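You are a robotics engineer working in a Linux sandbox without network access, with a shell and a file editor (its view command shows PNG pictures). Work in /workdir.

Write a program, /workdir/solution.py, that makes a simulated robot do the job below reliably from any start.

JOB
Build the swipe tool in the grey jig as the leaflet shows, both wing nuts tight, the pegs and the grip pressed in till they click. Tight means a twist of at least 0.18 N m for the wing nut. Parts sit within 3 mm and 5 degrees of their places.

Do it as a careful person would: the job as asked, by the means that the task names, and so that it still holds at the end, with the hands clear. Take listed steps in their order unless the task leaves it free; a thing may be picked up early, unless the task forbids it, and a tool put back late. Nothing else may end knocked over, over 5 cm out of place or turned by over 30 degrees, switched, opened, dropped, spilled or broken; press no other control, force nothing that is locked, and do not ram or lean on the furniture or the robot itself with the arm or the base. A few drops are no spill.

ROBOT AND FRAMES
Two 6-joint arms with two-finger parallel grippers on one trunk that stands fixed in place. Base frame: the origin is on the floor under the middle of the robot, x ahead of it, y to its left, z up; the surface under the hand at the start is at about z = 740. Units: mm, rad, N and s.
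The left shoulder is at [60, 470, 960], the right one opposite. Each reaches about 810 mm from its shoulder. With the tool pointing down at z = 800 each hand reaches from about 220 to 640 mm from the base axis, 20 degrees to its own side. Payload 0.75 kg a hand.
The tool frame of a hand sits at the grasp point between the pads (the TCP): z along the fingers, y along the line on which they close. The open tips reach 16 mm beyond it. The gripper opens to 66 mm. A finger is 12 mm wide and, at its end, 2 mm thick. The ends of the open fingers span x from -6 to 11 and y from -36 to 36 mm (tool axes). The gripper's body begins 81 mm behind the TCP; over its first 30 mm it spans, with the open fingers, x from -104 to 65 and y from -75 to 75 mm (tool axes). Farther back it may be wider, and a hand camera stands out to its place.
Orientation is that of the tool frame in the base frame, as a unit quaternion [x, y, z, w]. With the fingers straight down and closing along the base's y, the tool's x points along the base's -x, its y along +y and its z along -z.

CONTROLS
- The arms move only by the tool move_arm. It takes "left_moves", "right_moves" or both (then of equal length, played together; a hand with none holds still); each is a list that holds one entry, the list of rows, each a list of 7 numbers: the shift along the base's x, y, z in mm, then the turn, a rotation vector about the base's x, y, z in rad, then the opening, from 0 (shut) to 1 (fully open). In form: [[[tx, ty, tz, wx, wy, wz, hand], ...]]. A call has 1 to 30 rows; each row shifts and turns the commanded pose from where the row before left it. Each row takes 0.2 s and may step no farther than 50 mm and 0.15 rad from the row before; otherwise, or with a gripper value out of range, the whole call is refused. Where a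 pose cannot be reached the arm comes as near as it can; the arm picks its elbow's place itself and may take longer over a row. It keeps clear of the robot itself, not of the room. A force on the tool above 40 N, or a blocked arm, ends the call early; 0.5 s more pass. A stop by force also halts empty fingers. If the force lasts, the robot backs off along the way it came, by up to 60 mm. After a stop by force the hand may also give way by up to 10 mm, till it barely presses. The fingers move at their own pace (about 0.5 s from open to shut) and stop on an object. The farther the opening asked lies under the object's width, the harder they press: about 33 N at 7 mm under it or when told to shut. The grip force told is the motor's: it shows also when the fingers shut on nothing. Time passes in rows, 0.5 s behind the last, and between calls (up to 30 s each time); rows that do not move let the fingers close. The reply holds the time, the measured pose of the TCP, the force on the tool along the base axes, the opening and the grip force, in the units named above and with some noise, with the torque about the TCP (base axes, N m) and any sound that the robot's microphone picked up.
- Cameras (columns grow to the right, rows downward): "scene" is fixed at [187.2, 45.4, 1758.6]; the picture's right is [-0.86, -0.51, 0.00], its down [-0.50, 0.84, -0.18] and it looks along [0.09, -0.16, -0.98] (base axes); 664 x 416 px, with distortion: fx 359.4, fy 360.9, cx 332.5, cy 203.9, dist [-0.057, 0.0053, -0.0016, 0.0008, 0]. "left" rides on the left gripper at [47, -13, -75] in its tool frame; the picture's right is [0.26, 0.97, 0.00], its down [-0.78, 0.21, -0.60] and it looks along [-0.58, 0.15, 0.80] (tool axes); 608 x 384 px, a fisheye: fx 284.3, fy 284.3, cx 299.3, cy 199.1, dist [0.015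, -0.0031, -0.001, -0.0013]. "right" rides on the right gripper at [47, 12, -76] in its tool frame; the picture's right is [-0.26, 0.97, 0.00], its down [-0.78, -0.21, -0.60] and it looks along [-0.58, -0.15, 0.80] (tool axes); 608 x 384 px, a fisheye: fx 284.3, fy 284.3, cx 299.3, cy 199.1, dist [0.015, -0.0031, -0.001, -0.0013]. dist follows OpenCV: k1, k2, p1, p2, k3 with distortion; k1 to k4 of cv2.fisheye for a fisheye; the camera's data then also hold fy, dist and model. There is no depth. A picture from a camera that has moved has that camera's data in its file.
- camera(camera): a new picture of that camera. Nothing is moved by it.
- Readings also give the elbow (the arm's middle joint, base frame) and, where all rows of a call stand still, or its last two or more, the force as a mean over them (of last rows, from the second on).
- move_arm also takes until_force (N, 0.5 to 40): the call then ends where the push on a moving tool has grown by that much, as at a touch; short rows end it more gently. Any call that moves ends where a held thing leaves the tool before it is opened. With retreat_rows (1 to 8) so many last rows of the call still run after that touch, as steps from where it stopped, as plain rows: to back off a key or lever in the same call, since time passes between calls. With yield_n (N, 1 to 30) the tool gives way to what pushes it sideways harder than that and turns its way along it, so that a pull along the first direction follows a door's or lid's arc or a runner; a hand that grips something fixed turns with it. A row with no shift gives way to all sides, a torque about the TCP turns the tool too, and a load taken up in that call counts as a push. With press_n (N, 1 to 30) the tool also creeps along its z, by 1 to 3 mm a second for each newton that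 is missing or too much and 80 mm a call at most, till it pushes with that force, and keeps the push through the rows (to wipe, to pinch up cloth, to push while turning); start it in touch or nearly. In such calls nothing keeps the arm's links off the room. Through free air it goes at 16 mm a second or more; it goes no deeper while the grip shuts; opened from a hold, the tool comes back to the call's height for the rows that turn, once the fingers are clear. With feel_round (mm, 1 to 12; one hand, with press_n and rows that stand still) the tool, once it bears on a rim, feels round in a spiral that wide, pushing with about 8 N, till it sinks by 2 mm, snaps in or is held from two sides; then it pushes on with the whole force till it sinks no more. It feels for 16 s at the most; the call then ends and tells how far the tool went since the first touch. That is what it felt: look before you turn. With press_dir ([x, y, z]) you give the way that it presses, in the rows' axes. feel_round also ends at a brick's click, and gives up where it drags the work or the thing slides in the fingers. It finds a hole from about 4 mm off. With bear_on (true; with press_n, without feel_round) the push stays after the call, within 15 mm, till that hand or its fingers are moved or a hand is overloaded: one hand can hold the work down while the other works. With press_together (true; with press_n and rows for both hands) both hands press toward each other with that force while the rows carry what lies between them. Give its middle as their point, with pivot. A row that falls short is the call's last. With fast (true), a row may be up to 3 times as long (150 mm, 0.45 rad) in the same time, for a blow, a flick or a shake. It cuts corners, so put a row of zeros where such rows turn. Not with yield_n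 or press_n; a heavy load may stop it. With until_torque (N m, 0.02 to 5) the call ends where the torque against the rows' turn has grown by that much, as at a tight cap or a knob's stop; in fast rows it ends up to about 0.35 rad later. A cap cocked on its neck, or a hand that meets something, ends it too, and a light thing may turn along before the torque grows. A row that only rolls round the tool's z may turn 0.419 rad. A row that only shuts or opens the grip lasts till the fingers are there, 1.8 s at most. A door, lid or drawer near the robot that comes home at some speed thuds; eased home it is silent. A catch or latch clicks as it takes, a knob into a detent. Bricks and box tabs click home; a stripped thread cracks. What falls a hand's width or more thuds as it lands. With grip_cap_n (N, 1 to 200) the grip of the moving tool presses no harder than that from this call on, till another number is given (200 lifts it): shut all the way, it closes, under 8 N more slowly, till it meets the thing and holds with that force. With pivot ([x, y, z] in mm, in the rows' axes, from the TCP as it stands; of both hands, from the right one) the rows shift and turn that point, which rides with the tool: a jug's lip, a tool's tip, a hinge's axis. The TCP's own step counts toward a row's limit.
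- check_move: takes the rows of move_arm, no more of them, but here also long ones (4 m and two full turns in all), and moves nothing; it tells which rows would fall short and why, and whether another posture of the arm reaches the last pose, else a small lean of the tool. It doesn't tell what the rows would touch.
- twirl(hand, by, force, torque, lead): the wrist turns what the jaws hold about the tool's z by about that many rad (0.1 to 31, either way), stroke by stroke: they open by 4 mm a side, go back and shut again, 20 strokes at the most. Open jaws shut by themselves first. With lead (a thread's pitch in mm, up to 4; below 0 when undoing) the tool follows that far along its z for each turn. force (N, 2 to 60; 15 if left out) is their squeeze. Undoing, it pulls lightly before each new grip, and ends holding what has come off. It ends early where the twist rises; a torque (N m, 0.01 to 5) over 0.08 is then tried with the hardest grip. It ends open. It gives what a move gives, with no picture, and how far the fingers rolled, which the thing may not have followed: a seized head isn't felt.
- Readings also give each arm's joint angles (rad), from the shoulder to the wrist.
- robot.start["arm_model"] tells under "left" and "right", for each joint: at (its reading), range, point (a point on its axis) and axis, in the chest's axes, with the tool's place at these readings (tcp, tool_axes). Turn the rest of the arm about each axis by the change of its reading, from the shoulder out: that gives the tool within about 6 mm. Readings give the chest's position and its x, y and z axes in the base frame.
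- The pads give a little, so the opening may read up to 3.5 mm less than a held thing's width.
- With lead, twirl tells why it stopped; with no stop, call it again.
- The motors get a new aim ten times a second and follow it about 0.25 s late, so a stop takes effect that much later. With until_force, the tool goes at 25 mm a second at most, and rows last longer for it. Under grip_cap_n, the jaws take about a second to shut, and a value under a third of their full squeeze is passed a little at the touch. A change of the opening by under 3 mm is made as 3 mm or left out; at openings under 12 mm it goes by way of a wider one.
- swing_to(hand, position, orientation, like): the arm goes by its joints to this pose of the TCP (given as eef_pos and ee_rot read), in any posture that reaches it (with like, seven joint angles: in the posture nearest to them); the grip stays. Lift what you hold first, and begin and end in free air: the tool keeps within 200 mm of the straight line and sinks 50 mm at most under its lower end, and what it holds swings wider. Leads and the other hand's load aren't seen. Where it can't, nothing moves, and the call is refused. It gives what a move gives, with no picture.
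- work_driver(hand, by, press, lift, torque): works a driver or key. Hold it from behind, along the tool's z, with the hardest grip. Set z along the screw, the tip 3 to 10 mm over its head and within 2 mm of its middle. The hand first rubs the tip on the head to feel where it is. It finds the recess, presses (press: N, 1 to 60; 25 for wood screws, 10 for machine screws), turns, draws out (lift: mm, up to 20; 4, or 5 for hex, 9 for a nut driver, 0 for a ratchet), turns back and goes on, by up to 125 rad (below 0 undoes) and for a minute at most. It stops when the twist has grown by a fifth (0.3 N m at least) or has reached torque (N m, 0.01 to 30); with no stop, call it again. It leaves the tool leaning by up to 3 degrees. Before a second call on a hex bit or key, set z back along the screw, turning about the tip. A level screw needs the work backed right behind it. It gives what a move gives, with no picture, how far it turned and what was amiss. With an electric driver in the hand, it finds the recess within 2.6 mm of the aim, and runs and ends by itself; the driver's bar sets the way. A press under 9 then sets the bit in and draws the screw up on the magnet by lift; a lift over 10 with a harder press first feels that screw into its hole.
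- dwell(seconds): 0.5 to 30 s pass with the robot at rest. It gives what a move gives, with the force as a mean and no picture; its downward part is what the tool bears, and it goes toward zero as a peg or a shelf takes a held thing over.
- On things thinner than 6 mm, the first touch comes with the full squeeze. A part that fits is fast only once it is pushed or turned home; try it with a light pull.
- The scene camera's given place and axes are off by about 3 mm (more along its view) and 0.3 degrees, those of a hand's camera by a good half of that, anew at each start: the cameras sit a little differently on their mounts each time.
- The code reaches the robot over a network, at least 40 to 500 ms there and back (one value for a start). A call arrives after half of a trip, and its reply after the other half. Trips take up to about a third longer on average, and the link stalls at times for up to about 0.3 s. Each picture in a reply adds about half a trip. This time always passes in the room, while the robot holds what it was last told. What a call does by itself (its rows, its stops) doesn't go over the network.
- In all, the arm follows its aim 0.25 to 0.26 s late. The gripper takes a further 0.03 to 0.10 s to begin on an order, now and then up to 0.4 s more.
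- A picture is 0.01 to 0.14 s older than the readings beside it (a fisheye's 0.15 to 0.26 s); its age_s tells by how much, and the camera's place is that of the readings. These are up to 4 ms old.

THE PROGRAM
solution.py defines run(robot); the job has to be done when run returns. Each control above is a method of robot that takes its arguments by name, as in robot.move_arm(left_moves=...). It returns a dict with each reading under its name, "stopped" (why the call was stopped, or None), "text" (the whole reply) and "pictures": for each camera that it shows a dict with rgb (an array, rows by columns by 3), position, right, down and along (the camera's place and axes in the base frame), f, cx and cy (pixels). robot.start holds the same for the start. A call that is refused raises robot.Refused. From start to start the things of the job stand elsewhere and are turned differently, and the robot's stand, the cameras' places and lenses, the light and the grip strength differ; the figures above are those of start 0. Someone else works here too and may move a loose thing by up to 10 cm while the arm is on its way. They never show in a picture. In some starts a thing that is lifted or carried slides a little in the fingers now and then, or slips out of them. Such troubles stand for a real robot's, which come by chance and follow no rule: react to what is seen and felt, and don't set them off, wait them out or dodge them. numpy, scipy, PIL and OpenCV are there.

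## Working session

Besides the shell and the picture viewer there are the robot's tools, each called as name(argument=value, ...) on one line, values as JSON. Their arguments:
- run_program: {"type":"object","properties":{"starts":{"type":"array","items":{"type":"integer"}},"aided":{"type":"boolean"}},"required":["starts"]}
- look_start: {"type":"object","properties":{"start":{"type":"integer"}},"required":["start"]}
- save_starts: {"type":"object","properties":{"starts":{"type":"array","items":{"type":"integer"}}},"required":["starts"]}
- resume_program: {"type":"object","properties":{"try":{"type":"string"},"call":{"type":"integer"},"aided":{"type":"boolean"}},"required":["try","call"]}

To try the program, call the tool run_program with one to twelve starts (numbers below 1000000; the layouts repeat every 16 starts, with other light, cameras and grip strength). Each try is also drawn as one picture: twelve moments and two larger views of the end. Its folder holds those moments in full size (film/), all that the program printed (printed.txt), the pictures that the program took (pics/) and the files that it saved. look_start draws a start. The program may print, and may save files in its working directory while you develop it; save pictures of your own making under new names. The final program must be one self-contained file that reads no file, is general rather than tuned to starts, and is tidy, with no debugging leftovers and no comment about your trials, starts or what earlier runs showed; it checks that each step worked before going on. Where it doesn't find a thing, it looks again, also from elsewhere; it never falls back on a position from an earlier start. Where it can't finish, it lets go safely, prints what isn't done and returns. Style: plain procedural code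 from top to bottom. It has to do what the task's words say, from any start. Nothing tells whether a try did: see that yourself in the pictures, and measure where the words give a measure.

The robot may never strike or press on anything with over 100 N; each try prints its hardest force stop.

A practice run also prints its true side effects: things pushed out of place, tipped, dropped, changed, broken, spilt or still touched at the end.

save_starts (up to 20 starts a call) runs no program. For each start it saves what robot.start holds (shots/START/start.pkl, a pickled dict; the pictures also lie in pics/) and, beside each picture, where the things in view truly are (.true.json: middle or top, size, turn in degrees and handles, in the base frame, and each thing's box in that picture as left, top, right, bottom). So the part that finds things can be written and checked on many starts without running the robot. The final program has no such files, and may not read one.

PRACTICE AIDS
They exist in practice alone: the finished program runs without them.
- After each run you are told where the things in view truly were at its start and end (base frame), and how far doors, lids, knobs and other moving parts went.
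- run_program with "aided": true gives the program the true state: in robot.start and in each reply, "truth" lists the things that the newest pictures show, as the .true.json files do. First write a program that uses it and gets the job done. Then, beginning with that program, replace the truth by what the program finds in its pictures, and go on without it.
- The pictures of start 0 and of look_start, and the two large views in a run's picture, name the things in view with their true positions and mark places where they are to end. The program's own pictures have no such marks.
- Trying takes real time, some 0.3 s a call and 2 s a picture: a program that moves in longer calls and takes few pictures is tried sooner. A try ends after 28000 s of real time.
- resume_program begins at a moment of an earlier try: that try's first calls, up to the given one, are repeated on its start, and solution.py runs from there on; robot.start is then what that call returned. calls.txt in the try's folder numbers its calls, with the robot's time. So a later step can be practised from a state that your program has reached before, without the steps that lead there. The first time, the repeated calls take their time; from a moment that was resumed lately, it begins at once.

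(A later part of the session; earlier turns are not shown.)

```bash
cd /workdir/dev && cat src/00_head.py src/10_math.py src/20_arm.py src/30_cam.py src/35_shapes.py src/36_parts.py src/37_hand.py
```

```text
"""Builds the swipe tool in its jig: sheet, rubber strip, clamp bar, wing nuts, pegs, grip.

The jig serves as a calibration target: every hand-camera picture of it refines the arms' joint
offsets, so that all poses here are true poses in the base frame (mm, rad). Parts are located by
fitting their edges to the pictures.
"""
from contextlib import suppress
from functools import lru_cache

import cv2
import numpy as np
from scipy.spatial import ConvexHull
from scipy.spatial.transform import Rotation

X, Y, Z = np.eye(3)
DOWN = np.diag([-1.0, 1.0, -1.0])
TABLE = 740.0


class Record:
    def __init__(self, **fields):
        vars(self).update(fields)


class Failed(Exception):
    """A step did not work."""


world = Record(dice=np.random.default_rng(0))
# ---------------------------------------------------------------- poses

def rot(vector):
    return cv2.Rodrigues(np.asarray(vector, float))[0]


def turn(axis, degrees):
    return rot(np.asarray(axis, float) * np.radians(degrees))


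def pose(rotation=np.eye(3), position=(0, 0, 0)):
    T = np.eye(4)
    T[:3, :3], T[:3, 3] = rotation, position
    return T


def shift(x, y, z):
    return pose(position=(x, y, z))


def raised(T, height):
    return shift(0, 0, height) @ T


def spin(axis, degrees):
    return pose(turn(axis, degrees))


def inv(T):
    return pose(T[:3, :3].T, -T[:3, :3].T @ T[:3, 3])


def apply(T, points):
    return np.asarray(points, float) @ T[:3, :3].T + T[:3, 3]


def unit(v):
    return v / (np.sqrt(np.einsum("...i,...i", v, v))[..., None] + 1e-12)


def gap(A, B):
    """Shift and rotation vector that lead from pose B to pose A."""
    return np.r_[A[:3, 3] - B[:3, 3], Rotation.from_matrix(A[:3, :3] @ B[:3, :3].T).as_rotvec()]


def small(twist):
    """Pose of a shift and rotation vector, or a stack of such."""
    T = np.zeros(twist.shape[:-1] + (4, 4))
    T[..., :3, :3] = Rotation.from_rotvec(twist[..., 3:].reshape(-1, 3)).as_matrix().reshape(T[..., :3, :3].shape)
    T[..., :3, 3], T[..., 3, 3] = twist[..., :3], 1
    return T


def blend(A, B, share):
    d = gap(B, A) * share
    return pose(rot(d[3:]) @ A[:3, :3], A[:3, 3] + d[:3])


def adjoint(T):
    """Carries a twist from the frame T to the frame that T is given in."""
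    R = T[:3, :3]
    return np.block([[R, np.cross(T[:3, 3], R.T).T], [np.zeros((3, 3)), R]])


def facing(heading, lean=0.0, roll=0.0):
    """Tool pointing down, its tip leaning towards the heading (camera side low), all in degrees."""
    return turn(Z, heading) @ turn(Y, -lean) @ turn(X, roll) @ DOWN


def bearing(v):
    return np.degrees(np.arctan2(v[1], v[0]))


def angle(a, b):
    return np.degrees(np.arccos(np.clip(unit(a) @ unit(b), -1, 1)))


def wrap(degrees, period=360):
    return (degrees + period / 2) % period - period / 2
# ---------------------------------------------------------------- arms

JOINT_AXES = (2, 1, 1, 2, 1, 2)
JOINT_LOW = np.array([-2.8, -1.3, 0.34, -2.85, 0.22, -2.9])
JOINT_HIGH = np.array([2.8, 1.4, 2.6, 2.85, 2.1, 2.9])
JOINT_NOISE = np.array([1.8, 1.8, 3, 6, 4, 7]) * 1e-3
BACK_OFF = np.array([8, 26, 20, 22, 18, 22]) * 1e-3
BIAS_LIMIT = np.array([8, 8, 10, 0.04, 0.04, 0.04])
JOINT_STIFFNESS = np.array([200, 280, 260, 90, 90, 10]) * 1e3
FULL_OPEN = 66.0
FINGERTIP, PAD = np.array([3.5, 0, 15.7]), np.array([3.5, 0, 11.5])


def chain(arm, angles):
    """Nominal tool pose, and the twist of each joint, for the given joint angles."""
    R, point, twists = np.eye(3), arm.shoulder, np.zeros((6, 6))
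    for i, length in enumerate((0, arm.upper, arm.fore, 0, 0, arm.hand)):
        a = R[:, JOINT_AXES[i]]
        twists[:, i] = (point[1] * a[2] - point[2] * a[1], point[2] * a[0] - point[0] * a[2],
                        point[0] * a[1] - point[1] * a[0], *a)
        R = rot(a * angles[i]) @ R
        point = point + length * R[:, 2]
    return pose(R, point), twists


def nominal_pose(arm, angles):
    return chain(arm, angles)[0]


def nominal_angles(arm, T):
    """Elbow-up joint angles for one nominal tool pose or a stack of them."""
    d = T[..., :3, 3] - arm.hand * T[..., :3, 2] - arm.shoulder
    a0, out = np.arctan2(d[..., 1], d[..., 0]), np.hypot(d[..., 0], d[..., 1])
    cosine = (out ** 2 + d[..., 2] ** 2 - arm.upper ** 2 - arm.fore ** 2) / (2 * arm.upper * arm.fore)
    a2 = np.arccos(np.clip(cosine, -1, 1))
    a1 = np.arctan2(out, d[..., 2]) - np.arctan2(arm.fore * np.sin(a2), arm.upper + arm.fore * np.cos(a2))
    c0, s0, c, s = np.cos(a0), np.sin(a0), np.cos(a1 + a2), np.sin(a1 + a2)
    back = np.stack([c0 * c, s0 * c, -s, -s0, c0, 0 * c, c0 * s, s0 * s, c], -1)
    M = back.reshape(a0.shape + (3, 3)) @ T[..., :3, :3]
    return np.stack([a0, a1, a2, np.arctan2(M[..., 1, 2], M[..., 0, 2]),
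                     np.arccos(np.clip(M[..., 2, 2], -1, 1)), np.arctan2(M[..., 2, 1], -M[..., 2, 0])], -1)


def footing(arm):
    """How the whole arm truly stands, against its nominal place."""
    return shift(*arm.shoulder) @ small(world.state[arm.states[18:]]) @ shift(*-arm.shoulder)


def tool_at(arm, angles):
    return footing(arm) @ nominal_pose(arm, angles)


def angles_for(arm, T):
    return nominal_angles(arm, inv(footing(arm)) @ T)


def slack(arm, angles):
    """Distance of true joint angles from the nearest limit; negative where a pose is out of reach."""
    angles = angles - world.state[arm.states[:6]]
    return np.minimum((angles - JOINT_LOW) * (1, 2, 0.45, 1, 1, 1), (JOINT_HIGH - angles) * (1, 2, 1, 1, 1, 1)).min(-1)


def reach(arm, tools):
    return slack(arm, angles_for(arm, tools))


def read_pose(name, reply):
    return pose(Rotation.from_quat(reply[name + "_ee_rot"]).as_matrix(), reply[name + "_eef_pos"])


def make_arm(name, index, start):
    model = start["arm_model"][name]
    chest = pose(np.array(start["chest axes"]).T, start["chest position"])
    shoulder, elbow, wrist, tcp = apply(chest, model["point"] + [model["tcp"]])[[1, 3, 5, 7]]
    arm = Record(name=name, shoulder=shoulder, upper=np.linalg.norm(elbow - shoulder),
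                 fore=np.linalg.norm(wrist - elbow), hand=np.linalg.norm(tcp - wrist),
                 side=np.sign(shoulder[1]), states=24 * index + np.arange(24), held=None, parked=False,
                 oriented=False)
    reading = pose(Rotation.from_matrix(chest[:3, :3] @ np.transpose(model["tool_axes"])).as_matrix(), tcp)
    arm.mount = inv(reading) @ camera_pose(start["pictures"][name])
    arm.reading = arm.aim = arm.last_look = nominal_angles(arm, reading)
    arm.width = arm.opening = FULL_OPEN
    arm.way, arm.bias, arm.landings = np.zeros(6), np.zeros(6), 0
    arm.play = np.array([2.7, 11, 8.3, 2.5, 4.5, 2]) * 1e-3
    arm.doubt = np.tile(np.diag([0.005, 0.0012]) ** 2, (6, 1, 1))
    arm.command, arm.adrift = command_for(arm, arm.reading), False
    return arm


def trailing(arm, angles):
    """How far each joint trails its command: by the arm's weight, and by friction in the way that it turns."""
    upper, fore = np.sin(angles[1]), np.sin(angles[1] + angles[2])
    return arm.way * arm.play - (0, 0.023 * upper + 0.003 * fore, 0.009 * fore, 0, 0, 0)


def command_for(arm, angles):
    return nominal_pose(arm, angles + trailing(arm, angles))


def offsets(arm, reading):
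    """True minus read joint angles; the local part fades away from where it was last seen."""
    state = world.state[arm.states]
    return state[:6] + state[12:18] * np.exp(-np.linalg.norm(reading - arm.last_look) / LOCAL_RANGE)


def true_angles(arm):
    return arm.reading + offsets(arm, arm.reading)


def tool(arm):
    return tool_at(arm, true_angles(arm))


def note(reply):
    for arm in world.arms:
        arm.reading = nominal_angles(arm, read_pose(arm.name, reply))
        arm.width = reply[arm.name + "_width"]
    world.reply = reply


def restart(arm):
    """The robot has given up its commanded pose; the next free move will show where that now is."""
    arm.aim, arm.way = arm.reading, np.zeros(6)
    arm.command, arm.adrift = command_for(arm, arm.reading), True


def send(arm, commands, **options):
    """Plays commanded poses, one to a row, at the arm's present opening; returns the replies' text."""
    rows = []
    for T in commands:
        step = gap(T, arm.command)
        parts = int(np.ceil(max(np.linalg.norm(step[:3]) / 48, np.linalg.norm(step[3:]) / 0.14, 1)))
        step = np.r_[(step[:3] / parts).round(1), (step[3:] / parts).round(4)]
        rows += [[*map(float, step), float(np.clip(arm.opening / FULL_OPEN, 0, 1))]] * parts
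        arm.command = pose(rot(parts * step[3:]) @ arm.command[:3, :3], arm.command[:3, 3] + parts * step[:3])
    heard = ""
    for first in range(0, len(rows), 30):
        reply = world.robot.move_arm(**{arm.name + "_moves": [rows[first:first + 30]]}, **options)
        note(reply)
        heard += reply["text"]
        trace(arm, rows[first:first + 30], reply)  # DBG
        if reply["stopped"]:
            restart(arm)
            raise Failed(reply["stopped"].split(";")[0])
    return heard


def learn_play(arm, travel):
    """Tracks the robot's commanded pose, and each joint's play, from how far the joints have stopped short."""
    command = nominal_angles(arm, arm.command)
    arm.doubt += np.linalg.norm(travel) * np.diag([0.002, 0.0003]) ** 2
    for j in np.flatnonzero((travel * arm.way > 0.015) & (abs(arm.aim - arm.reading) < 0.04)):
        h, miss = np.array([1, arm.way[j]]), arm.aim[j] - arm.reading[j]
        gain = arm.doubt[j] @ h / (h @ arm.doubt[j] @ h + JOINT_NOISE[j] ** 2)
        command[j] -= gain[0] * miss
        arm.play[j] = np.clip(arm.play[j] + gain[1] * miss, 0.001, 0.03)
        arm.doubt[j] -= np.outer(gain, h @ arm.doubt[j])
    arm.command = nominal_pose(arm, command)


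def drive(arm, path, learn=True):
    """Follows true joint angles, leading each joint by its play in the way that it turns."""
    before, commands = arm.reading, []
    arm.aim, arm.way = arm.reading, np.zeros(6)
    for angles in path:
        step = angles - offsets(arm, angles - world.state[arm.states[:6]]) - arm.aim
        step[abs(step) < 3e-4] = 0
        arm.aim, arm.way = arm.aim + step, np.where(step == 0, arm.way, np.sign(step))
        commands.append(command_for(arm, arm.aim))
    send(arm, commands + commands[-1:])
    if np.linalg.norm(gap(nominal_pose(arm, arm.aim), nominal_pose(arm, arm.reading)) * (1, 1, 1, 900, 900, 900)) > 35:
        print('   restart in drive', vec(gap(nominal_pose(arm, arm.aim), nominal_pose(arm, arm.reading)) * DEG))  # DBG
        restart(arm)
    elif arm.adrift:
        arm.command, arm.adrift = command_for(arm, arm.reading), (arm.way * (arm.reading - before))[1] < 0.015
    elif learn and arm.reading[2] > 0.55:
        learn_play(arm, arm.reading - before)


def line(arm, A, B, step=25.0):
    """Joint angles along the straight way between two tool poses."""
    d = gap(B, A)
    rows = int(np.ceil(max(np.linalg.norm(d[:3]), 250 * np.linalg.norm(d[3:]), 1e-3) / step))
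    return angles_for(arm, np.array([blend(A, B, (k + 1) / rows) for k in range(rows)]))


def sweep(a, b):
    """Joint angles along the straight way between two postures."""
    rows = int(np.ceil(max((abs(b - a) * [600, 600, 500, 250, 300, 250]).max(), 1) / 28))
    return a + np.outer(np.arange(1, rows + 1) / rows, b - a)


def jacobian(arm, point):
    """Shift of a point and turn of the tool per joint angle."""
    twists = adjoint(footing(arm)) @ chain(arm, true_angles(arm))[1]
    return np.vstack([twists[:3] + np.cross(twists[3:].T, point).T, twists[3:]])


def aimed_off(arm, T, point=PAD):
    """Joint angles to ask for, so that the tool's point gets to where it is at T."""
    return angles_for(arm, pose(rot(arm.bias[3:]) @ T[:3, :3], apply(T, point) + arm.bias[:3]) @ shift(*-point))


def ease_off(arm):
    """Takes the lead off all joints but the shoulder, so that their friction holds them still."""
    lead = arm.way * arm.play * (1, 0, 1, 1, 1, 1)
    send(arm, [nominal_pose(arm, nominal_angles(arm, arm.command) - lead)] * 2)


def land(arm, T, point=PAD, tolerance=0.5, tries=8, arc=None):
    """Comes down to T along one short way, so that the joints' play repeats and can be aimed off.
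    Arc: the way on which the shoulder alone is to go on down; a miss along it counts for little."""
    back = angles_for(arm, raised(T, 14)) - angles_for(arm, T)
    back = np.where(back < 0, -1, 1) * np.maximum(abs(back), BACK_OFF)
    for attempt in range(tries):
        drive(arm, aimed_off(arm, T, point) + np.outer((1, 1, 0.58, 0.32, 0.16, 0.06, 0), back), learn=False)
        if arc is not None:
            ease_off(arm)
        miss = gap(T @ shift(*point), tool(arm) @ shift(*point))
        arm.bias = np.clip(arm.bias + miss / (1.15 + 0.55 * min(arm.landings, 5)), -BIAS_LIMIT, BIAS_LIMIT)
        arm.landings += 1
        error = np.linalg.norm(np.r_[miss[:3] + miss[2] * (-Z if arc is None else arc), miss[2:] * (0.2, 15, 15, 25)])
        if error < tolerance * (1 + 0.06 * attempt):
            break
    if np.linalg.norm(miss[:3]) > 10:
        restart(arm)
        raise Failed(f"the {arm.name} arm falls short")
    return error


def sink(arm, depth, step=6.0, up=Z):
    """Lowers the command straight down from a landing."""
    rows = int(abs(depth) / step) + 1
    send(arm, [shift(*-up * depth * min(k / rows, 1)) @ arm.command for k in range(1, rows + 2)])


def feel_down(arm, depth):
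    """Sinks by the shoulder alone, so far or until something bears the tool; tells whether the way was free."""
    command, levels = nominal_angles(arm, arm.command), [apply(tool(arm), PAD)[2]]
    while levels[0] - levels[-1] < depth:
        command[1] += 0.002
        send(arm, [nominal_pose(arm, command)] * 2)
        levels.append(apply(tool(arm), PAD)[2])
        report_step(arm)  # DBG
        if len(levels) > 5 and levels[-5] - levels[-1] < 1:
            break
    report_felt()  # DBG
    return levels[0] - levels[-1] >= depth


def set_fingers(arm, opening, force=200, rows=3):
    opening = min(opening, FULL_OPEN)
    if opening != arm.opening:
        arm.opening = opening
        send(arm, [arm.command] * rows, grip_cap_n=force)
    return arm.width
# ---------------------------------------------------------------- cameras and edge fitting

def camera_pose(picture):
    U, _, V = np.linalg.svd(np.c_[picture["right"], picture["down"], picture["along"]])
    return pose(U @ V, picture["position"])


def fisheye(view, x, y, z):
    """Column and row of points given in the camera's frame."""
    fx, fy, cx, cy, k1, k2, k3, k4 = view.lens
    r = np.sqrt(x * x + y * y) + 1e-9
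    t = np.arctan2(r, z)
    s = np.minimum(t * t, 2.2)
    scale = t * (1 + s * (k1 + s * (k2 + s * (k3 + s * k4)))) / r
    return cx + fx * scale * x, cy + fy * scale * y


def project(view, points):
    return np.stack(fisheye(view, points[..., 0], points[..., 1], points[..., 2]), -1)


def pixels(view, points):
    return project(view, apply(inv(view.pose), points))


def in_frame(view, uv, border=4):
    (rows, columns, _), (f, _, cx, cy), u, v = view.rgb.shape, view.lens[:4], uv[..., 0], uv[..., 1]
    inside = (u > border) & (v > border) & (u < columns - 1 - border) & (v < rows - 1 - border)
    return inside & ((u - cx) ** 2 + (v - cy) ** 2 < (1.02 * f) ** 2)


def sample(image, uv):
    uv = uv.astype(np.float32)
    return np.float32(cv2.remap(image, uv[..., 0], uv[..., 1], cv2.INTER_CUBIC, borderMode=cv2.BORDER_REPLICATE))


def edge(a, b, out, faces=(Z, Z), sharp=True, step=3.0, radius=0.0, key=(0, 0, 0)):
    """Samples of a straight edge: place, tangent, outward side, both face normals, sharpness, rounding,
    and the colour in which the inner side outshines the outer (zero if unknown)."""
    a, b = np.array(a, float), np.array(b, float)
    count = max(1, round(np.linalg.norm(b - a) / step))
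    points = a + np.outer((np.arange(count) + 0.5) / count, b - a)
    return np.c_[points, np.tile(np.r_[unit(b - a), out, faces[0], faces[1], sharp, radius, key], (count, 1))]


def circle(centre, radius, count=24):
    a = (np.arange(count) + 0.5) * 2 * np.pi / count
    return np.add(centre, radius * np.c_[np.cos(a), np.sin(a), 0 * a])


def hole(centre, radius, key=(0, 0, 0), face=Z):
    rim = circle(centre, radius * 1.02, 16)
    return np.vstack([edge(a, b, unit(centre - (a + b) / 2), (face, face), key=key)
                      for a, b in zip(rim, np.roll(rim, 1, 0))])


def box(x, y, z):
    return np.array([(a, b, c) for a in x for b in y for c in z], float)


def post(x, y, radius, low, high):
    return np.vstack([circle((x, y, low), radius), circle((x, y, high), radius)])


def hull_edges(points, step=1.5, crease=180, radius=0.0, key=(0, 0, 0)):
    """Edge samples of a convex solid; those bent by more than crease degrees show from the front too."""
    hull, found = ConvexHull(points), []
    for i, corners in enumerate(hull.simplices):
        for k, j in enumerate(hull.neighbors[i]):
            faces = hull.equations[i, :3], hull.equations[j, :3]
            bend = angle(*faces)
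            if i < j and bend > 1:
                a, b = points[np.delete(corners, k)]
                found.append(edge(a, b, unit(faces[0] + faces[1]), faces, bend > crease, step, radius, key))
    return np.vstack(found)


def make_shape(solids, edges=None):
    """A rigid shape made of convex solids."""
    planes = [np.unique(ConvexHull(points).equations.round(5), axis=0) for points in solids]
    boxes = [((points.max(0) + points.min(0)) / 2, np.ptp(points, axis=0) / 2) for points in solids]
    return Record(solids=solids, planes=planes, boxes=boxes, edges=edges)


def hidden(points, eye, shape, T, margin):
    """Which points the shape at pose T, grown by the margin, hides from the eye."""
    back = inv(T)
    points, eye = apply(back, points), apply(back, eye)
    result = np.zeros(len(points), bool)
    for planes in shape.planes:
        height = planes[:, :3] @ points.T + planes[:, 3:] - margin
        rate = planes[:, :3] @ (eye - points).T
        crossing = -height / np.where(rate == 0, 1e-9, rate)
        result |= (crossing * (rate < 0)).max(0, initial=0) < np.where(rate < 0, 1, crossing).min(0, initial=1)
    return result


def outlining(E, eyes):
    """Which edge samples show as edges from an eye, or several, given in the shape's frame."""
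    first, second = [eyes @ faces.T > (E[:, :3] * faces).sum(1) for faces in (E[:, 9:12], E[:, 12:15])]
    return (first != second) | (first & (E[:, 15] > 0))


def visible_edges(view, shape, T):
    eye = view.pose[:3, 3]
    E = shape.edges[outlining(shape.edges, apply(inv(T), eye))]
    points = apply(T, E[:, :3])
    shown = in_frame(view, pixels(view, points)) & ~hidden(points, eye, shape, T, -0.05)
    for other, place, margin in view.covers:
        if other is not shape:
            shown[shown] = ~hidden(points[shown], eye, other, place, margin)
    return E[shown]


def edge_geometry(view, T, E):
    """Pixel, outward image normal and derivative by the shape's own twist for each edge sample."""
    relative = inv(view.pose) @ T
    points = apply(relative, E[:, :3])
    uv = project(view, points)
    D = np.stack([(project(view, points + 0.01 * axis) - uv) / 0.01 for axis in relative[:3, :3].T], -1)
    tangent = unit(np.einsum("nij,nj->ni", D, E[:, 3:6]))
    normal = np.c_[-tangent[:, 1], tangent[:, 0]]
    slope = np.einsum("ni,nij->nj", normal, D)
    side = np.where((slope * E[:, 6:9]).sum(1) < 0, -1, 1)[:, None]
    uv = uv + normal * side * E[:, 16:17] * np.linalg.norm(slope, axis=1, keepdims=True)
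    return uv, normal * side, np.c_[slope, np.cross(E[:, :3], slope)] * side


def find_edges(view, key, uv, normal, spread):
    """Offset and strength of the likeliest image edge along each normal."""
    steps = np.arange(-np.ceil(3 * spread) - 2, np.ceil(3 * spread) + 2.1, 0.5)
    along = normal[:, None, ::-1] * (-0.8, 0.8)
    probe = uv[:, None] + steps[:, None] * normal[:, None]
    colours = sum(sample(view.rgb, probe + k * along) for k in (-1, 0, 1)) / 3
    light = colours ** 2 / (2 * colours.mean((1, 2), keepdims=True) + 20)
    fall, steps = light[:, :-2] - light[:, 2:], steps[1:-1]
    fall = np.where(key.any(1)[:, None], np.einsum("nsc,nc->ns", fall, key), np.sqrt((fall ** 2).mean(2)))
    peaks = np.zeros_like(fall)
    peaks[:, 1:-1] = fall[:, 1:-1] * ((fall[:, 1:-1] >= fall[:, :-2]) & (fall[:, 1:-1] > fall[:, 2:]))
    merit = np.sqrt(peaks.clip(0)) * np.exp(-0.5 * (steps / (1.7 * spread)) ** 2)
    best, each = merit.argmax(1).clip(1, len(steps) - 2), np.arange(len(uv))
    a, b, c = fall[each, best - 1], fall[each, best], fall[each, best + 1]
    offset = steps[best] + 0.5 * np.clip(0.5 * (a - c) / np.minimum(a - 2 * b + c, -1e-6), -1, 1)
    return offset, np.where(merit.max(1) > 0, b, 0)


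def fit(views, shape, guess, covariance, faint=10.0):
    """Fits the shape's edges to the views, held to the guess by its covariance (own-frame twist)."""
    T, stiffness, spread = guess, np.linalg.inv(covariance), None
    result = Record(pose=guess, information=np.zeros((6, 6)), count=0, share=0.0)
    for _ in range(10):
        seen = [(view, visible_edges(view, shape, T)) for view in views]
        seen = [(view, *edge_geometry(view, T, E), E[:, 17:]) for view, E in seen if len(E) > 3]
        if not seen:
            break
        J = np.vstack([item[3] for item in seen])
        if spread is None:
            spread = np.clip(np.sqrt(((J @ covariance) * J).sum(1).mean()), 1.0, 9.0)
        offset, strength = np.hstack([find_edges(view, key, uv, n, spread) for view, uv, n, _, key in seen])
        drift, step = gap(inv(guess) @ T, np.eye(4)), np.zeros(6)
        for _ in range(5):
            miss = offset - J @ step
            weight = np.clip(strength / faint, 0, 1) ** 2 / (1 + (miss / (0.8 * spread)) ** 2) ** 2
            weighted = J.T * weight / (1.2 * spread) ** 2
            step = np.linalg.solve(weighted @ J + stiffness, weighted @ offset - stiffness @ drift)
        T = T @ small(step)
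        good = (abs(offset - J @ step) < 0.9) & (strength > 0.4 * faint)
        result = Record(pose=T, information=weighted @ J, count=good.sum(), share=good.mean())
        if spread <= 0.6:
            break
        spread = max(0.6, 0.68 * spread)
    return result
# ---------------------------------------------------------------- shapes

STUD, PEG_HOLE, GRIP_HOLES = 36.0, 82.0, (-58.0, -122.0)
STUD_TOP, PLATE_TOP, JIG_FOOT = 24.5, -9.0, -21.0


def paddle_shape():
    edges = [edge((15, -91, 0), (15, 91, 0), X), edge((-150, -8, 0), (-150, 8, 0), -X)]
    for s in (-1, 1):
        edges += [edge((-15, 16 * s, 0), (-15, 91 * s, 0), -X), edge((-11, 95 * s, 0), (11, 95 * s, 0), s * Y),
                  edge((-143, 14 * s, 0), (-17, 14 * s, 0), s * Y), hole((0, PEG_HOLE * s, -0.85), 3.35)]
    edges += [hole((x, 0, -0.85), 3.35) for x in GRIP_HOLES]
    solids = [box((-15, 15), (-95, 95), (-8, -1)), box((-150, -15), (-14, 14), (-8, -1))]
    edges = np.vstack(edges)
    edges[:, 17] = 1
    return make_shape(solids + [post(0, STUD * s, 3.5, 0, STUD_TOP) for s in (-1, 1)], edges)


def jig_shape():
    solids = [box((-168.25, 33.25), (-110.3, 110.3), (JIG_FOOT, -10.9))]
    edges = hull_edges(solids[0], 5, radius=1.75, key=(-0.4, -0.4, -0.2))
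    for s in (-1, 1):
        solids += [box((-27, -15), (60 * s, 90 * s), (-8, 0)), box((-14, 14), (95 * s, 105 * s), (-8, 0)),
                   box((-145, -125), (14 * s, 24 * s), (-8, 0))]
    return make_shape(solids, edges[edges[:, 2] > -11])


PADDLE, JIG = paddle_shape(), jig_shape()
PLATE = make_shape([box((-170, 35), (-112, 112), (JIG_FOOT, PLATE_TOP))])
def rounded(x, y, z, corner):
    """Points of a slab with rounded upright corners."""
    centres = box((x[0] + corner, x[1] - corner), (y[0] + corner, y[1] - corner), z)
    return np.vstack([circle(centre, corner * 1.01, 16) for centre in centres])


def strip_shape(x, thickness, key, crease=180):
    """Origin: on the underside, midway between the holes; the length runs along y."""
    edges = [hull_edges(rounded(x, (-65, 65), (0, thickness), 3), 2.5, crease, key=key)]
    edges += [hole((0, STUD * s, thickness), 3.45) for s in (-1, 1)]
    return make_shape([box((x[0] + 0.9, x[1] - 0.9), (-64.1, 64.1), (0, thickness))], np.vstack(edges))


def nut_shape():
    """Origin: middle of the underside; the wings stand along y."""
    profile = ((5.5, 1.4), (13.6, 5.5), (16, 12.3), (15.1, 18), (10.1, 18), (5.5, 8.1))
    solids = [np.array([(x, y * s, z) for y, z in profile for x in (-1.4, 1.4)]) for s in (-1, 1)]
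    solids.append(post(0, 0, 6.85, 0, 8.1))
    edges = [hull_edges(points, crease=70) for points in solids]
    edges += [hole((0, 0, 8.1), 3.2, (1, 0, 0)), hole((0, 0, 0), 3.2, (1, 0, 0), -Z)]
    return make_shape(solids, np.vstack(edges))


def peg_shape():
    """Origin: where the pin leaves the body; the pin points down."""
    solids = [np.vstack([post(0, 0, 7, 0, 21.5), circle((0, 0, 23.3), 6.25), circle((0, 0, 24.05), 4.4)]),
              np.vstack([post(0, 0, 2.9, -6.5, 0), circle((0, 0, -7.6), 1.9)])]
    return make_shape(solids, np.vstack([hull_edges(points, crease=70) for points in solids]))


def grip_shape():
    """Origin: middle of the underside; the length runs along x."""
    body = np.vstack([rounded((inset - 48, 48 - inset), (inset - 13, 13 - inset), (z, 14 - z), 4 - inset)
                      for z, inset in ((-0.1, 3), (1.1, 1.1), (3, 0))])
    solids = [body, post(-32, 0, 2.7, -8, 0), post(32, 0, 2.7, -8, 0)]
    return make_shape(solids, np.vstack([hull_edges(points, 2, key=(-1.5, 0.75, 0.75)) for points in solids]))


SHEET = strip_shape((-12, 44), 2, (1, -1.2, 0.2))
RUBBER = strip_shape((-10, 10), 3, (-1, 0, 0))
BAR = strip_shape((-11, 11), 6, (0, 0, 0), 70)
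NUT, PEG, GRIP = nut_shape(), peg_shape(), grip_shape()


def furniture_shape(solids, unseen=()):
    return make_shape([*solids, *unseen], np.vstack([hull_edges(points, 4, 60) for points in solids]))


def leaflet_shape():
    """Origin: middle of the board's foot; the room behind the board counts as filled."""
    edges = [edge((0, -210, 2), (0, 210, 2), -X, (-X, -X), step=4)]
    edges += [edge((0, y, 0), (0, y, 200), np.sign(y) * Y, (-X, -X), step=4) for y in (-210, 210)]
    return make_shape([box((0.5, 400), (-209.5, 209.5), (0, 335))], np.vstack(edges))


LEAFLET = leaflet_shape()
BLOCK = furniture_shape([box((-90, 90), (-62, 62), (0, 14))], [post(*p, 2.5, 14, 21) for p in box((-60, 60), (-33, 33), (0,))[:, :2]])
REST = furniture_shape([box((-60, 60), (-82, 82), (0, 4))] + [box((43 * s, 53 * s), (-82, 82), (4, 20)) for s in (-1, 1)])
FINGER_SECTIONS = np.array([(-58, -28, 30, 6, 29), (-43, -28, 30, 5, 29), (-35, -22, 22, 4.5, 26),
                            (-20, -16, 18, 3.3, 20.5), (0, -7, 13, 1.8, 10), (15.7, -2, 9, 0.6, 2)])


def finger_section(z, across=2):
    """Points round one finger at the depth z; y counts outwards from the opening."""
    x0, x1, y0, y1 = [np.interp(z, FINGER_SECTIONS[:, 0], column) for column in FINGER_SECTIONS.T[1:]]
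    return box(np.linspace(x0, x1, across), (y0, y1), (z,))


FINGER = make_shape([np.vstack([finger_section(z) for z in depths]) for depths in ((15.7, 0, -20, -35), (-35, -43, -58))])
FINGER_POINTS = np.vstack([finger_section(z, 3) for z in (15.7, 11.5, 7, 3, -2, -8, -14, -20, -28, -36, -45, -58)])
BODY_POINTS = np.vstack([box((-22, 22), np.linspace(-75, 75, 7), (-75, -110)), box((40, 63), (-26, 0, 26), (-72, -105)),
                         box((-104, -80, -55), (-27, 27), (-100, -140)), circle((0, 0, -150), 45, 8),
                         circle((0, 0, -200), 50, 8), circle((0, 0, -245), 40, 8)])


def finger_poses(T, width):
    return [T @ np.diag([1.0, s, 1, 1]) @ shift(0, width / 2, 0) for s in (1, -1)]


def finger_covers(view):
    return [(FINGER, T, 1.2) for T in finger_poses(view.tool, view.width)]


def covers(view):
    """Everything known that can hide something in a view."""
    things = [(thing.shape, where(thing), 1) for thing in world.parts + world.furniture if thing.shape is not BACKDROP]
    return finger_covers(view) + [(PADDLE, paddle_pose(), 1), (JIG, jig_pose(), 0)] + things
```

```bash
cd /workdir/dev && cat src/40_calib.py src/42_search.py src/45_find.py src/50_move.py src/55_survey.py
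```

```text
# ---------------------------------------------------------------- calibration on the jig

LOCAL_RANGE = 1.0
LOCAL_SPREAD = np.array([0.3, 0.4, 0.5, 0.8, 0.8, 0.8]) * 1e-3
JIG_STATES, PADDLE_STATES = np.arange(48, 52), np.arange(52, 55)


def start_calibration():
    """State: per arm joint offsets, camera mount, local offsets and footing; the jig; the paddle."""
    arm = np.r_[0.03, 0.03, 0.04, 0.06, 0.06, 0.06, [1.5] * 3, [0.004] * 3, LOCAL_SPREAD, 4, 4, 3,
                0.007, 0.007, 0.001]
    world.state = np.zeros(55)
    world.covariance = np.diag(np.r_[arm, arm, 100, 100, 0.1, 1.0, 0.3, 0.3, 0.003] ** 2)


def jig_pose():
    x, y, z, yaw = world.state[JIG_STATES]
    return pose(rot(yaw * Z), (x, y, z))


def paddle_pose():
    x, y, yaw = world.state[PADDLE_STATES]
    return jig_pose() @ pose(rot(yaw * Z), (x, y, 0))


def lens_in_hand(arm):
    return arm.mount @ small(world.state[arm.states[6:12]])


def aim_view(view):
    """Sets the view's true pose from the calibration; returns its twist per state."""
    arm = view.arm
    nominal, twists = chain(arm, view.reading + offsets(arm, view.reading))
    view.tool, twists = footing(arm) @ nominal, adjoint(footing(arm)) @ twists
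    view.pose = view.tool @ lens_in_hand(arm)
    view.covers = covers(view)
    derivative = np.zeros((6, 55))
    derivative[:, arm.states] = np.c_[twists, adjoint(view.pose), twists, adjoint(shift(*arm.shoulder))]
    return derivative


def sighting(view, shape):
    """Expected pose of the jig or paddle, and its own-frame twist per state as the camera sees it."""
    derivative = -aim_view(view)
    T = jig_pose() if shape is JIG else paddle_pose()
    derivative[:, JIG_STATES] = adjoint(pose(position=jig_pose()[:3, 3]))[:, [0, 1, 2, 5]]
    if shape is PADDLE:
        derivative[:, PADDLE_STATES] = adjoint(T)[:, [0, 1, 5]]
    return T, adjoint(inv(T)) @ derivative


def absorb(view, shape, found):
    """Iterated Kalman update from a fit of the jig or paddle; far-off fits are dropped."""
    seen, before, P = inv(view.pose) @ found.pose, world.state.copy(), world.covariance
    noise = np.linalg.inv(found.information + 1e-6 * np.eye(6)) + np.diag([0.1] * 3 + [5e-4] * 3) ** 2
    for _ in range(3):
        T, H = sighting(view, shape)
        miss = gap(inv(T) @ view.pose @ seen, np.eye(4)) + H @ (world.state - before)
        surprise = np.linalg.inv(H @ P @ H.T + noise)
        world.state = before + P @ H.T @ surprise @ miss
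    accepted = miss @ surprise @ miss < 40
    view.log.append((int(found.count), round(float(found.share), 2), round(float(miss @ surprise @ miss), 1)))  # DBG
    if accepted:
        P = P - P @ H.T @ surprise @ H @ P
        world.covariance = (P + P.T) / 2
    else:
        world.state = before
    aim_view(view)
    return accepted


def calibrate(view):
    """Lets the paddle and jig in a view refine the calibration; tells whether they were seen."""
    arm, P = view.arm, world.covariance
    local = arm.states[12:18]
    fade = np.exp(-(np.linalg.norm(view.reading - arm.last_look) + 0.01) / LOCAL_RANGE)
    world.state[local] *= fade
    P[local] *= fade
    P[:, local] *= fade
    P[local, local] += (1 - fade ** 2) * LOCAL_SPREAD ** 2
    P[PADDLE_STATES, PADDLE_STATES] += np.array([0.03, 0.03, 3e-4]) ** 2
    arm.last_look, used = view.reading, False
    for shape in (PADDLE, JIG):
        T, H = sighting(view, shape)
        found = fit([view], shape, T, H @ world.covariance @ H.T + np.diag([0.5] * 3 + [0.003] * 3) ** 2, 20)
        if found.count > 25 and found.share > 0.5:
            used |= absorb(view, shape, found)
    return used


def make_view(arm, picture):
    lens = np.r_[picture["f"], picture["fy"], picture["cx"], picture["cy"], picture["dist"]].tolist()
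    view = Record(arm=arm, rgb=picture["rgb"], lens=lens, width=arm.width, reading=arm.reading)
    view.log = []  # DBG
    aim_view(view)
    return view


def look(arm):
    view = make_view(arm, world.robot.camera(camera=arm.name)["pictures"][arm.name])
    view.calibrated = arm.oriented and calibrate(view)
    keep(view)  # DBG
    return view


def unsettle_paddle():
    """Work on the paddle may have moved it in the jig."""
    world.covariance[PADDLE_STATES, PADDLE_STATES] += np.array([0.8, 0.2, 0.002]) ** 2


def pin_jig():
    """From here on the jig's place is taken as exact, and the arms are judged against it."""
    P = world.covariance
    world.covariance = P - P[:, JIG_STATES] @ np.linalg.solve(P[np.ix_(JIG_STATES, JIG_STATES)], P[JIG_STATES])
# ---------------------------------------------------------------- searching for a shape's pose

def blur(image, sigma):
    return cv2.GaussianBlur(image, (0, 0), sigma)


def brightness(colours):
    return cv2.transform(colours, np.full((1, 3), 1 / 3))


def edge_field(colours, valid, floor=1e-6):
    """Directions of a picture's edges as vectors of twice their angle, alike for faint and strong edges."""
    colours = blur(colours, 0.7)
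    level = blur(brightness(colours), 3)[..., None] + 30
    gx, gy = [cv2.Sobel(colours, -1, *way) / level for way in ((1, 0), (0, 1))]
    xx, yy, xy = [cv2.transform(product, np.ones((1, 3))) for product in (gx * gx, gy * gy, gx * gy)]
    power = xx + yy + 0.7 * blur(xx + yy, 2.5) + max(4 * np.median((xx + yy)[valid][::7]), floor)
    return np.dstack([valid * (xx - yy) / power, valid * 2 * xy / power])


def ridges(field, sigma):
    return blur(field, sigma) - blur(field, 2 * sigma + 2)


@lru_cache(24)
def view_ridges(view, sigma):
    return ridges(edge_field(np.float32(view.rgb), free_pixels(view)), sigma) * free_pixels(view)[..., None]


def agreement(view, sigma, points, tangents):
    """How well edge samples (x, y, z first, in the camera's frame) agree with the edges in the view."""
    column, row = fisheye(view, *points)
    u, v = np.subtract(fisheye(view, *(points + 0.2 * tangents)), (column, row))
    a, b = np.moveaxis(cv2.remap(view_ridges(view, sigma), column, row, cv2.INTER_NEAREST), -1, 0)
    return (a * (v * v - u * u) - 2 * b * u * v) / (u * u + v * v + 1e-9)


def rough_merits(views, shape, broods, sigma, samples=40):
    """Agreement of the shape's outline at broods of like poses, heedless of what hides it."""
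    total, counts = 0, 1
    for view in views:
        T = np.float32(inv(view.pose)[:3] @ broods)
        shown = outlining(shape.edges, -(T[:, 0, None, :, 3] @ T[:, 0, :, :3])[:, 0])
        count = shown.sum(1, keepdims=True)
        picks = count.cumsum()[:, None] - count * (np.arange(samples) + 0.5) / samples
        E = np.float32(shape.edges[shown.nonzero()[1][picks.astype(int)], :6]).swapaxes(1, 2)
        T = np.moveaxis(T, 2, 0)
        points, tangents = T[..., :3] @ E[:, :3] + T[..., 3:], T[..., :3] @ E[:, 3:]
        values = agreement(view, sigma, points.reshape(3, -1, samples), tangents.reshape(3, -1, samples))
        total, counts = total + count * values.mean(1).reshape(broods.shape[:2]), counts + count
    return total / np.sqrt(counts)


def judge(views, shape, found):
    """Adds to a fit how well its visible edges agree with the views: their mean, and a merit."""
    values = [np.zeros(1)]
    for view in views:
        E, T = visible_edges(view, shape, found.pose), inv(view.pose) @ found.pose
        if len(E):
            points, tangents = np.float32([apply(T, E[:, :3]).T, T[:3, :3] @ E[:, 3:6].T])[..., None]
            values.append(agreement(view, 0.6, points, tangents).ravel())
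    values = np.concatenate(values)
    found.match, found.merit = values.mean(), values.sum() / np.sqrt(len(values))
    return found


def search(views, shape, guesses, spread, count=12000, odds=lambda poses: 1):
    """Scatters poses round the guesses by the spread (columns of own-frame twists), breeds the best, and fits the
    winners. The odds weigh each pose by how likely it is beforehand."""
    def breed(poses, copies, scale):
        twists = world.dice.normal(size=(len(poses), copies, 6)) @ spread.T * scale
        return poses[:, None] @ small(twists * (np.arange(copies) > 0)[:, None])

    broods = breed(guesses, count // len(guesses), 1)
    poses, merits = broods.reshape(-1, 4, 4), (rough_merits(views, shape, broods, 1.5) * odds(broods)).ravel()
    for kept, scale, sigma in ((100, 0.35, 1.5), (60, 0.3, 1.5), (40, 0.25, 1.5), (25, 0.2, 1), (18, 0.15, 1), (12, 0.1, 0.6)):
        broods = breed(poses[merits.argsort()[-kept:]], 30, scale)
        merits = rough_merits(views, shape, broods, sigma) * odds(broods)
        poses, merits = broods[np.arange(kept), merits.argmax(1)], merits.max(1)
    fits = [judge(views, shape, fit(views, shape, T, 0.04 * spread @ spread.T, 6)) for T in poses[merits.argsort()[-8:]]]
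    for found in fits:
        found.merit, found.match = np.multiply((found.merit, found.match), odds(found.pose))
    return max(fits, key=lambda found: found.merit)
# ---------------------------------------------------------------- finding the jig

def grid(low, high, height, scale):
    x, y = np.meshgrid(np.arange(low[0], high[0], scale), np.arange(low[1], high[1], scale))
    return np.stack([x, y, 0 * x + height], -1)


def plan_view(view, points):
    """The view's colours at a grid of points, and where they are valid."""
    uv = np.float32(pixels(view, points))
    return sample(view.rgb, uv), cv2.remap(np.uint8(free_pixels(view)), uv, None, cv2.INTER_NEAREST) > 0


@lru_cache(64)
def free_pixels(view):
    """Mask of the pixels that the hand's own fingers leave free."""
    mask = np.uint8(in_frame(view, np.dstack(np.indices(view.rgb.shape[:2])[::-1]), 0))
    for shape, T, _ in finger_covers(view):
        for solid in shape.solids:
            dense = np.vstack([solid + (np.roll(solid, k, 0) - solid) * s
                               for k in range(1, len(solid)) for s in (0, 0.25, 0.5)])
            cv2.fillConvexPoly(mask, cv2.convexHull(pixels(view, apply(T, dense)).round().astype(np.int32)), 0)
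    return cv2.erode(mask, np.ones((7, 7), np.uint8)) > 0


def balanced(colours, valid):
    """Colours relative to the white of the table top."""
    some = colours[valid][::5]
    return colours / np.median(some[some.sum(1) >= np.percentile(some.sum(1), 70)], 0)


def stencil(solids, yaw, half, scale):
    image = np.zeros((2 * half + 1,) * 2, np.float32)
    for solid in solids:
        corners = (solid @ turn(Z, yaw).T)[:, :2] / scale + half
        cv2.fillConvexPoly(image, cv2.convexHull(corners.round().astype(np.int32)), 1)
    return image


def spot_jig(view):
    """Looks for the wooden T on its grey plate anywhere in a view, and calibrates on it."""
    low, scale = np.array([150, -500]), 4
    colours, valid = plan_view(view, grid(low, (850, 500), TABLE + 18, scale))
    if valid.sum() < 500:
        return False
    r, g, b = np.moveaxis(balanced(colours, valid), -1, 0)
    warmth = (r - b) / (r + b + 0.05)
    wood = np.clip((warmth - 0.1) / 0.1, 0, 1) * valid
    grey = np.clip((0.8 - g) / 0.1, 0, 1) * np.clip((g - 0.2) / 0.1, 0, 1) * (valid - wood)
    guesses = []
    for yaw in range(0, 360, 6):
        paddle, plate = stencil(PADDLE.solids[:2], yaw, 52, scale), stencil(JIG.solids[:1], yaw, 52, scale)
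        plate = (plate - paddle).clip(0)
        merit = cv2.filter2D((wood - grey).astype(np.float32), -1, paddle / paddle.sum() - plate / plate.sum(),
                             borderType=cv2.BORDER_CONSTANT)
        guesses.append((merit.max(), yaw, *(low + scale * np.array(cv2.minMaxLoc(merit)[3]))))
    view.covers = finger_covers(view)
    fits = [fit([view], PADDLE, pose(turn(Z, yaw), (x, y, TABLE - JIG_FOOT)), np.diag([12] * 3 + [0.08] * 3) ** 2, 20)
            for _, yaw, x, y in sorted(guesses)[-3:]]
    fits = [fit([view], PADDLE, found.pose, np.diag([2] * 3 + [0.02] * 3) ** 2, 20) for found in fits]
    found = max(fits, key=lambda found: found.count * found.share)
    view.log.append((sorted(guesses)[-1], found.count, found.share))  # DBG
    if found.count < 90 or found.share < 0.75:
        return False
    if not world.jig_found:
        world.state[JIG_STATES] = *found.pose[:2, 3], TABLE - JIG_FOOT, np.radians(bearing(found.pose[:, 0]))
    used = absorb(view, PADDLE, found)
    world.jig_found |= used
    return used
# ---------------------------------------------------------------- getting about without collisions

TABLE_TOP = make_shape([box((-2000, 2000), (-2000, 2000), (TABLE - 500, TABLE))])
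ROBOT_STAND = make_shape([box((-2000, 170), (-2000, 2000), (0, 870))])


def where(part):
    return tool(part.holder) @ part.in_hand if part.holder else part.pose


def middle(part):
    return apply(where(part), part.kind.middle)


def fixtures():
    jig = [(JIG, jig_pose()), (PLATE, jig_pose()), (PADDLE, paddle_pose())] if world.jig_found else []
    return jig + [(thing.shape, thing.pose) for thing in world.furniture]


def obstacles(but=None):
    parts = [(part.shape, part.pose) for part in world.parts if not part.holder and part is not but]
    return [(TABLE_TOP, np.eye(4)), (ROBOT_STAND, np.eye(4))] + fixtures() + parts


def distance(points, things):
    """Distance of each point from the nearest box of the things, up to 40 mm."""
    flat = np.ascontiguousarray(points.reshape(-1, 3).T, np.float32)
    result = np.full(flat.shape[1], 40.0)
    for shape, T in things:
        local = np.float32(T[:3, :3].T) @ (flat - np.float32(T[:3, 3:]))
        for centre, half in np.float32(shape.boxes)[..., None]:
            beyond = abs(local - centre) - half
            near = np.flatnonzero(beyond.max(0) < 40)
            beyond = beyond[:, near]
            result[near] = np.minimum(result[near], np.linalg.norm(beyond.clip(0), axis=0) + beyond.max(0).clip(None, 0))
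    return result.reshape(points.shape[:-1])


def clearance(tools, opening, things, load=np.zeros((0, 3))):
    """Room to spare round the hand, and the points of its load, at each of the tool poses."""
    points = np.vstack([FINGER_POINTS, FINGER_POINTS * (1, -1, 1), BODY_POINTS, load])
    side = np.r_[np.repeat([0.5, -0.5], len(FINGER_POINTS)), np.zeros(len(BODY_POINTS) + len(load))]
    need = 0.05 * (FINGERTIP[2] - points[:, 2]) * (np.arange(len(points)) < len(points) - len(load))
    points = points + (np.reshape(opening, (-1, 1)) * side)[..., None] * Y
    return (distance(points @ tools[:, :3, :3].swapaxes(1, 2) + tools[:, None, :3, 3], things) - need).min(1)


def way_out(T):
    """Upwards within the plane of the pads."""
    return unit(Z - T[..., 2, 1:2] * T[..., :3, 1])


def ease(arm, tools, openings, things):
    """How comfortably the arm takes each tool pose, at all its openings, and gets there from above; below zero it cannot."""
    above = tools.copy()
    above[:, :3, 3] += 35 * way_out(tools)
    result = 40 * np.minimum(reach(arm, tools), reach(arm, above) + 0.05)
    result[(result < 0) | (tools[:, 2, 2] > -0.48)] = -np.inf
    for opening in (openings + np.zeros((len(tools), 1))).T:
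        open_ones = np.flatnonzero(result > -10)
        for chunk in np.split(open_ones, range(1000, len(open_ones), 1000)) if len(open_ones) else ():
            result[chunk] = np.minimum(result[chunk], 2 * clearance(tools[chunk], opening[chunk], things))
    return result


def load_points(arm):
    """Points of the held part, and of the circle that it may sweep if it dangles."""
    if not arm.held:
        return np.zeros((0, 3))
    return np.vstack([apply(arm.held.in_hand, arm.held.shape.edges[::4, :3]), PAD + arm.held.dangle * spins(15, Y)[:, :3, 0]])


def find_way(arm, T):
    """Joint angles that swing the arm to the tool pose T, raised and drawn in as far as is needed."""
    start, goal, things, best = true_angles(arm), angles_for(arm, T), obstacles(), (-10, None)
    for lift, pull in ((0, 0), (0.06, 0), (0.14, 0), (0.14, 0.3), (0.28, 0), (0.28, 0.4), (0.4, 0.8), (0.1, 0.8)):
        detour = np.array([0, -lift - 0.6 * pull, pull, 0, 0, 0])
        stops = [start, start + detour, goal + detour, goal] if lift else [start, goal]
        path = np.vstack([sweep(a, b) for a, b in zip(stops, stops[1:])])
        room = clearance(np.array([tool_at(arm, a) for a in [start, *path]]), arm.width, things, load_points(arm))
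        spare = room.min() - min(14, room[0] - 0.5, room[-1] - 0.5)
        if len(room) > 8:
            spare = min(spare, room[3:-3].min() - 14)
        if spare > best[0]:
            best = spare, path
        if spare >= 0:
            break
    return best[1]


def travel(arm, T, aside=False):
    """Brings the tool to T, with the other arm out of the way."""
    for other in world.arms:
        if other is not arm and not other.parked and not aside:
            park(other)
    path = find_way(arm, T)
    if path is None:
        raise Failed(f"the {arm.name} arm finds no free way")
    arm.bias, arm.landings, arm.parked = np.zeros(6), 0, aside
    drive(arm, path)


def gaze(arm, point, R, distance):
    """Tool pose of orientation R whose camera has the point in the free part of its picture."""
    lens = lens_in_hand(arm)
    return pose(R, point - R @ apply(lens, distance * unit(np.array([0, -0.3, 1]))))


def park(arm):
    travel(arm, pose(facing(0), (330, arm.side * 450, 980)), aside=True)


def outward(arm, point):
    return bearing(point - arm.shoulder)
# ---------------------------------------------------------------- looking round

CALIBRATION_VIEWS = ((-40, 25, 0, 200), (-90, 10, 20, 180), (-150, -30, 0, 180), (150, -25, -10, 170),
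                     (80, 10, -25, 170), (10, 45, 0, 160), (0, 0, 0, 150), (-20, 25, 25, 150))
BACKDROP = make_shape([box((0, 400), (-700, 700), (0, 330))])


def nearest_arm(point):
    return min(world.arms, key=lambda arm: np.linalg.norm(point[:3] - arm.shoulder))


def look_from(arm, tools):
    """Takes a picture from the first of the tool poses that is comfortable; None if there is none."""
    set_fingers(arm, FULL_OPEN)
    fine = ease(arm, np.array(tools), arm.width, obstacles() + [(TABLE_TOP, shift(0, 0, 28))]) > 2
    for T in np.array(tools)[fine][:2]:
        if find_way(arm, T) is not None:
            travel(arm, T)
            return look(arm)
    return None


def find_jig(arm):
    """Brings the jig into two pictures, without trusting the arm's readings yet."""
    places = [(430, 0), (430, 150 * arm.side), (560, 0), (430, -150 * arm.side), (330, 0), (560, 200 * arm.side)]
    sightings = 0
    for k, place in enumerate(places):
        point = apply(jig_pose(), (-45, 0, 0)) if world.jig_found else np.r_[place, TABLE]
        view = look_from(arm, [gaze(arm, point, facing(outward(arm, point) + 25 * (k % 2), lean), 290 - 50 * sightings)
                               for lean in (15, 25, 35)])
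        if view and spot_jig(view):
            sightings += 1
            world.furniture = [Record(shape=BACKDROP, pose=jig_pose() @ shift(60, 0, JIG_FOOT) @ spin(Y, 36))]
        if sightings == 2:
            arm.oriented = True
            return
    raise Failed(f"the {arm.name} camera does not find the jig with the paddle in it")


def calibrate_arm(arm):
    """Pictures of the jig from all sides show how the arm's readings are off."""
    find_jig(arm)
    for yaw, lean, roll, distance in CALIBRATION_VIEWS:
        point = apply(jig_pose(), (-45, 0, 0))
        T = gaze(arm, point, facing(outward(arm, point) + yaw, lean, roll), distance)
        inward = unit((arm.shoulder - point) * (1, 1, 0))
        world.views += filter(None, [look_from(arm, [shift(*inward * back) @ T for back in range(0, 130, 10)])])


def survey(centre, spacing, columns):
    """Pictures from above of a grid of points on the table, three deep and so many to each side."""
    world.layers = {}
    for arm in world.arms[::-1]:
        for column in range(-columns, columns + 1):
            for row in (-1, 0, 1)[::1 if column % 2 else -1]:
                point = np.array([centre[0] + spacing * row, centre[1] + spacing * column * arm.side, TABLE])
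                if nearest_arm(point) is arm and abs(point[1]) < 600:
                    tools = [gaze(arm, point, facing(outward(arm, point), lean), 140 + 0.65 * spacing)
                             for lean in range(-15, 40, 10)]
                    world.views += filter(None, [look_from(arm, tools)])


def close_ups(arm, point, distance=115, yaws=(0, -65, 65)):
    """Pictures of a point from several sides."""
    views = [look_from(arm, [gaze(arm, point, facing(outward(arm, point) + yaw * share, lean), distance + more)
                             for more in (0, 14, 35, 70) for share in (1, 0.6, 0.3) for lean in (10, 20, 0, 30, 40, -10)])
             for yaw in yaws]
    return [view for view in views if view]
```

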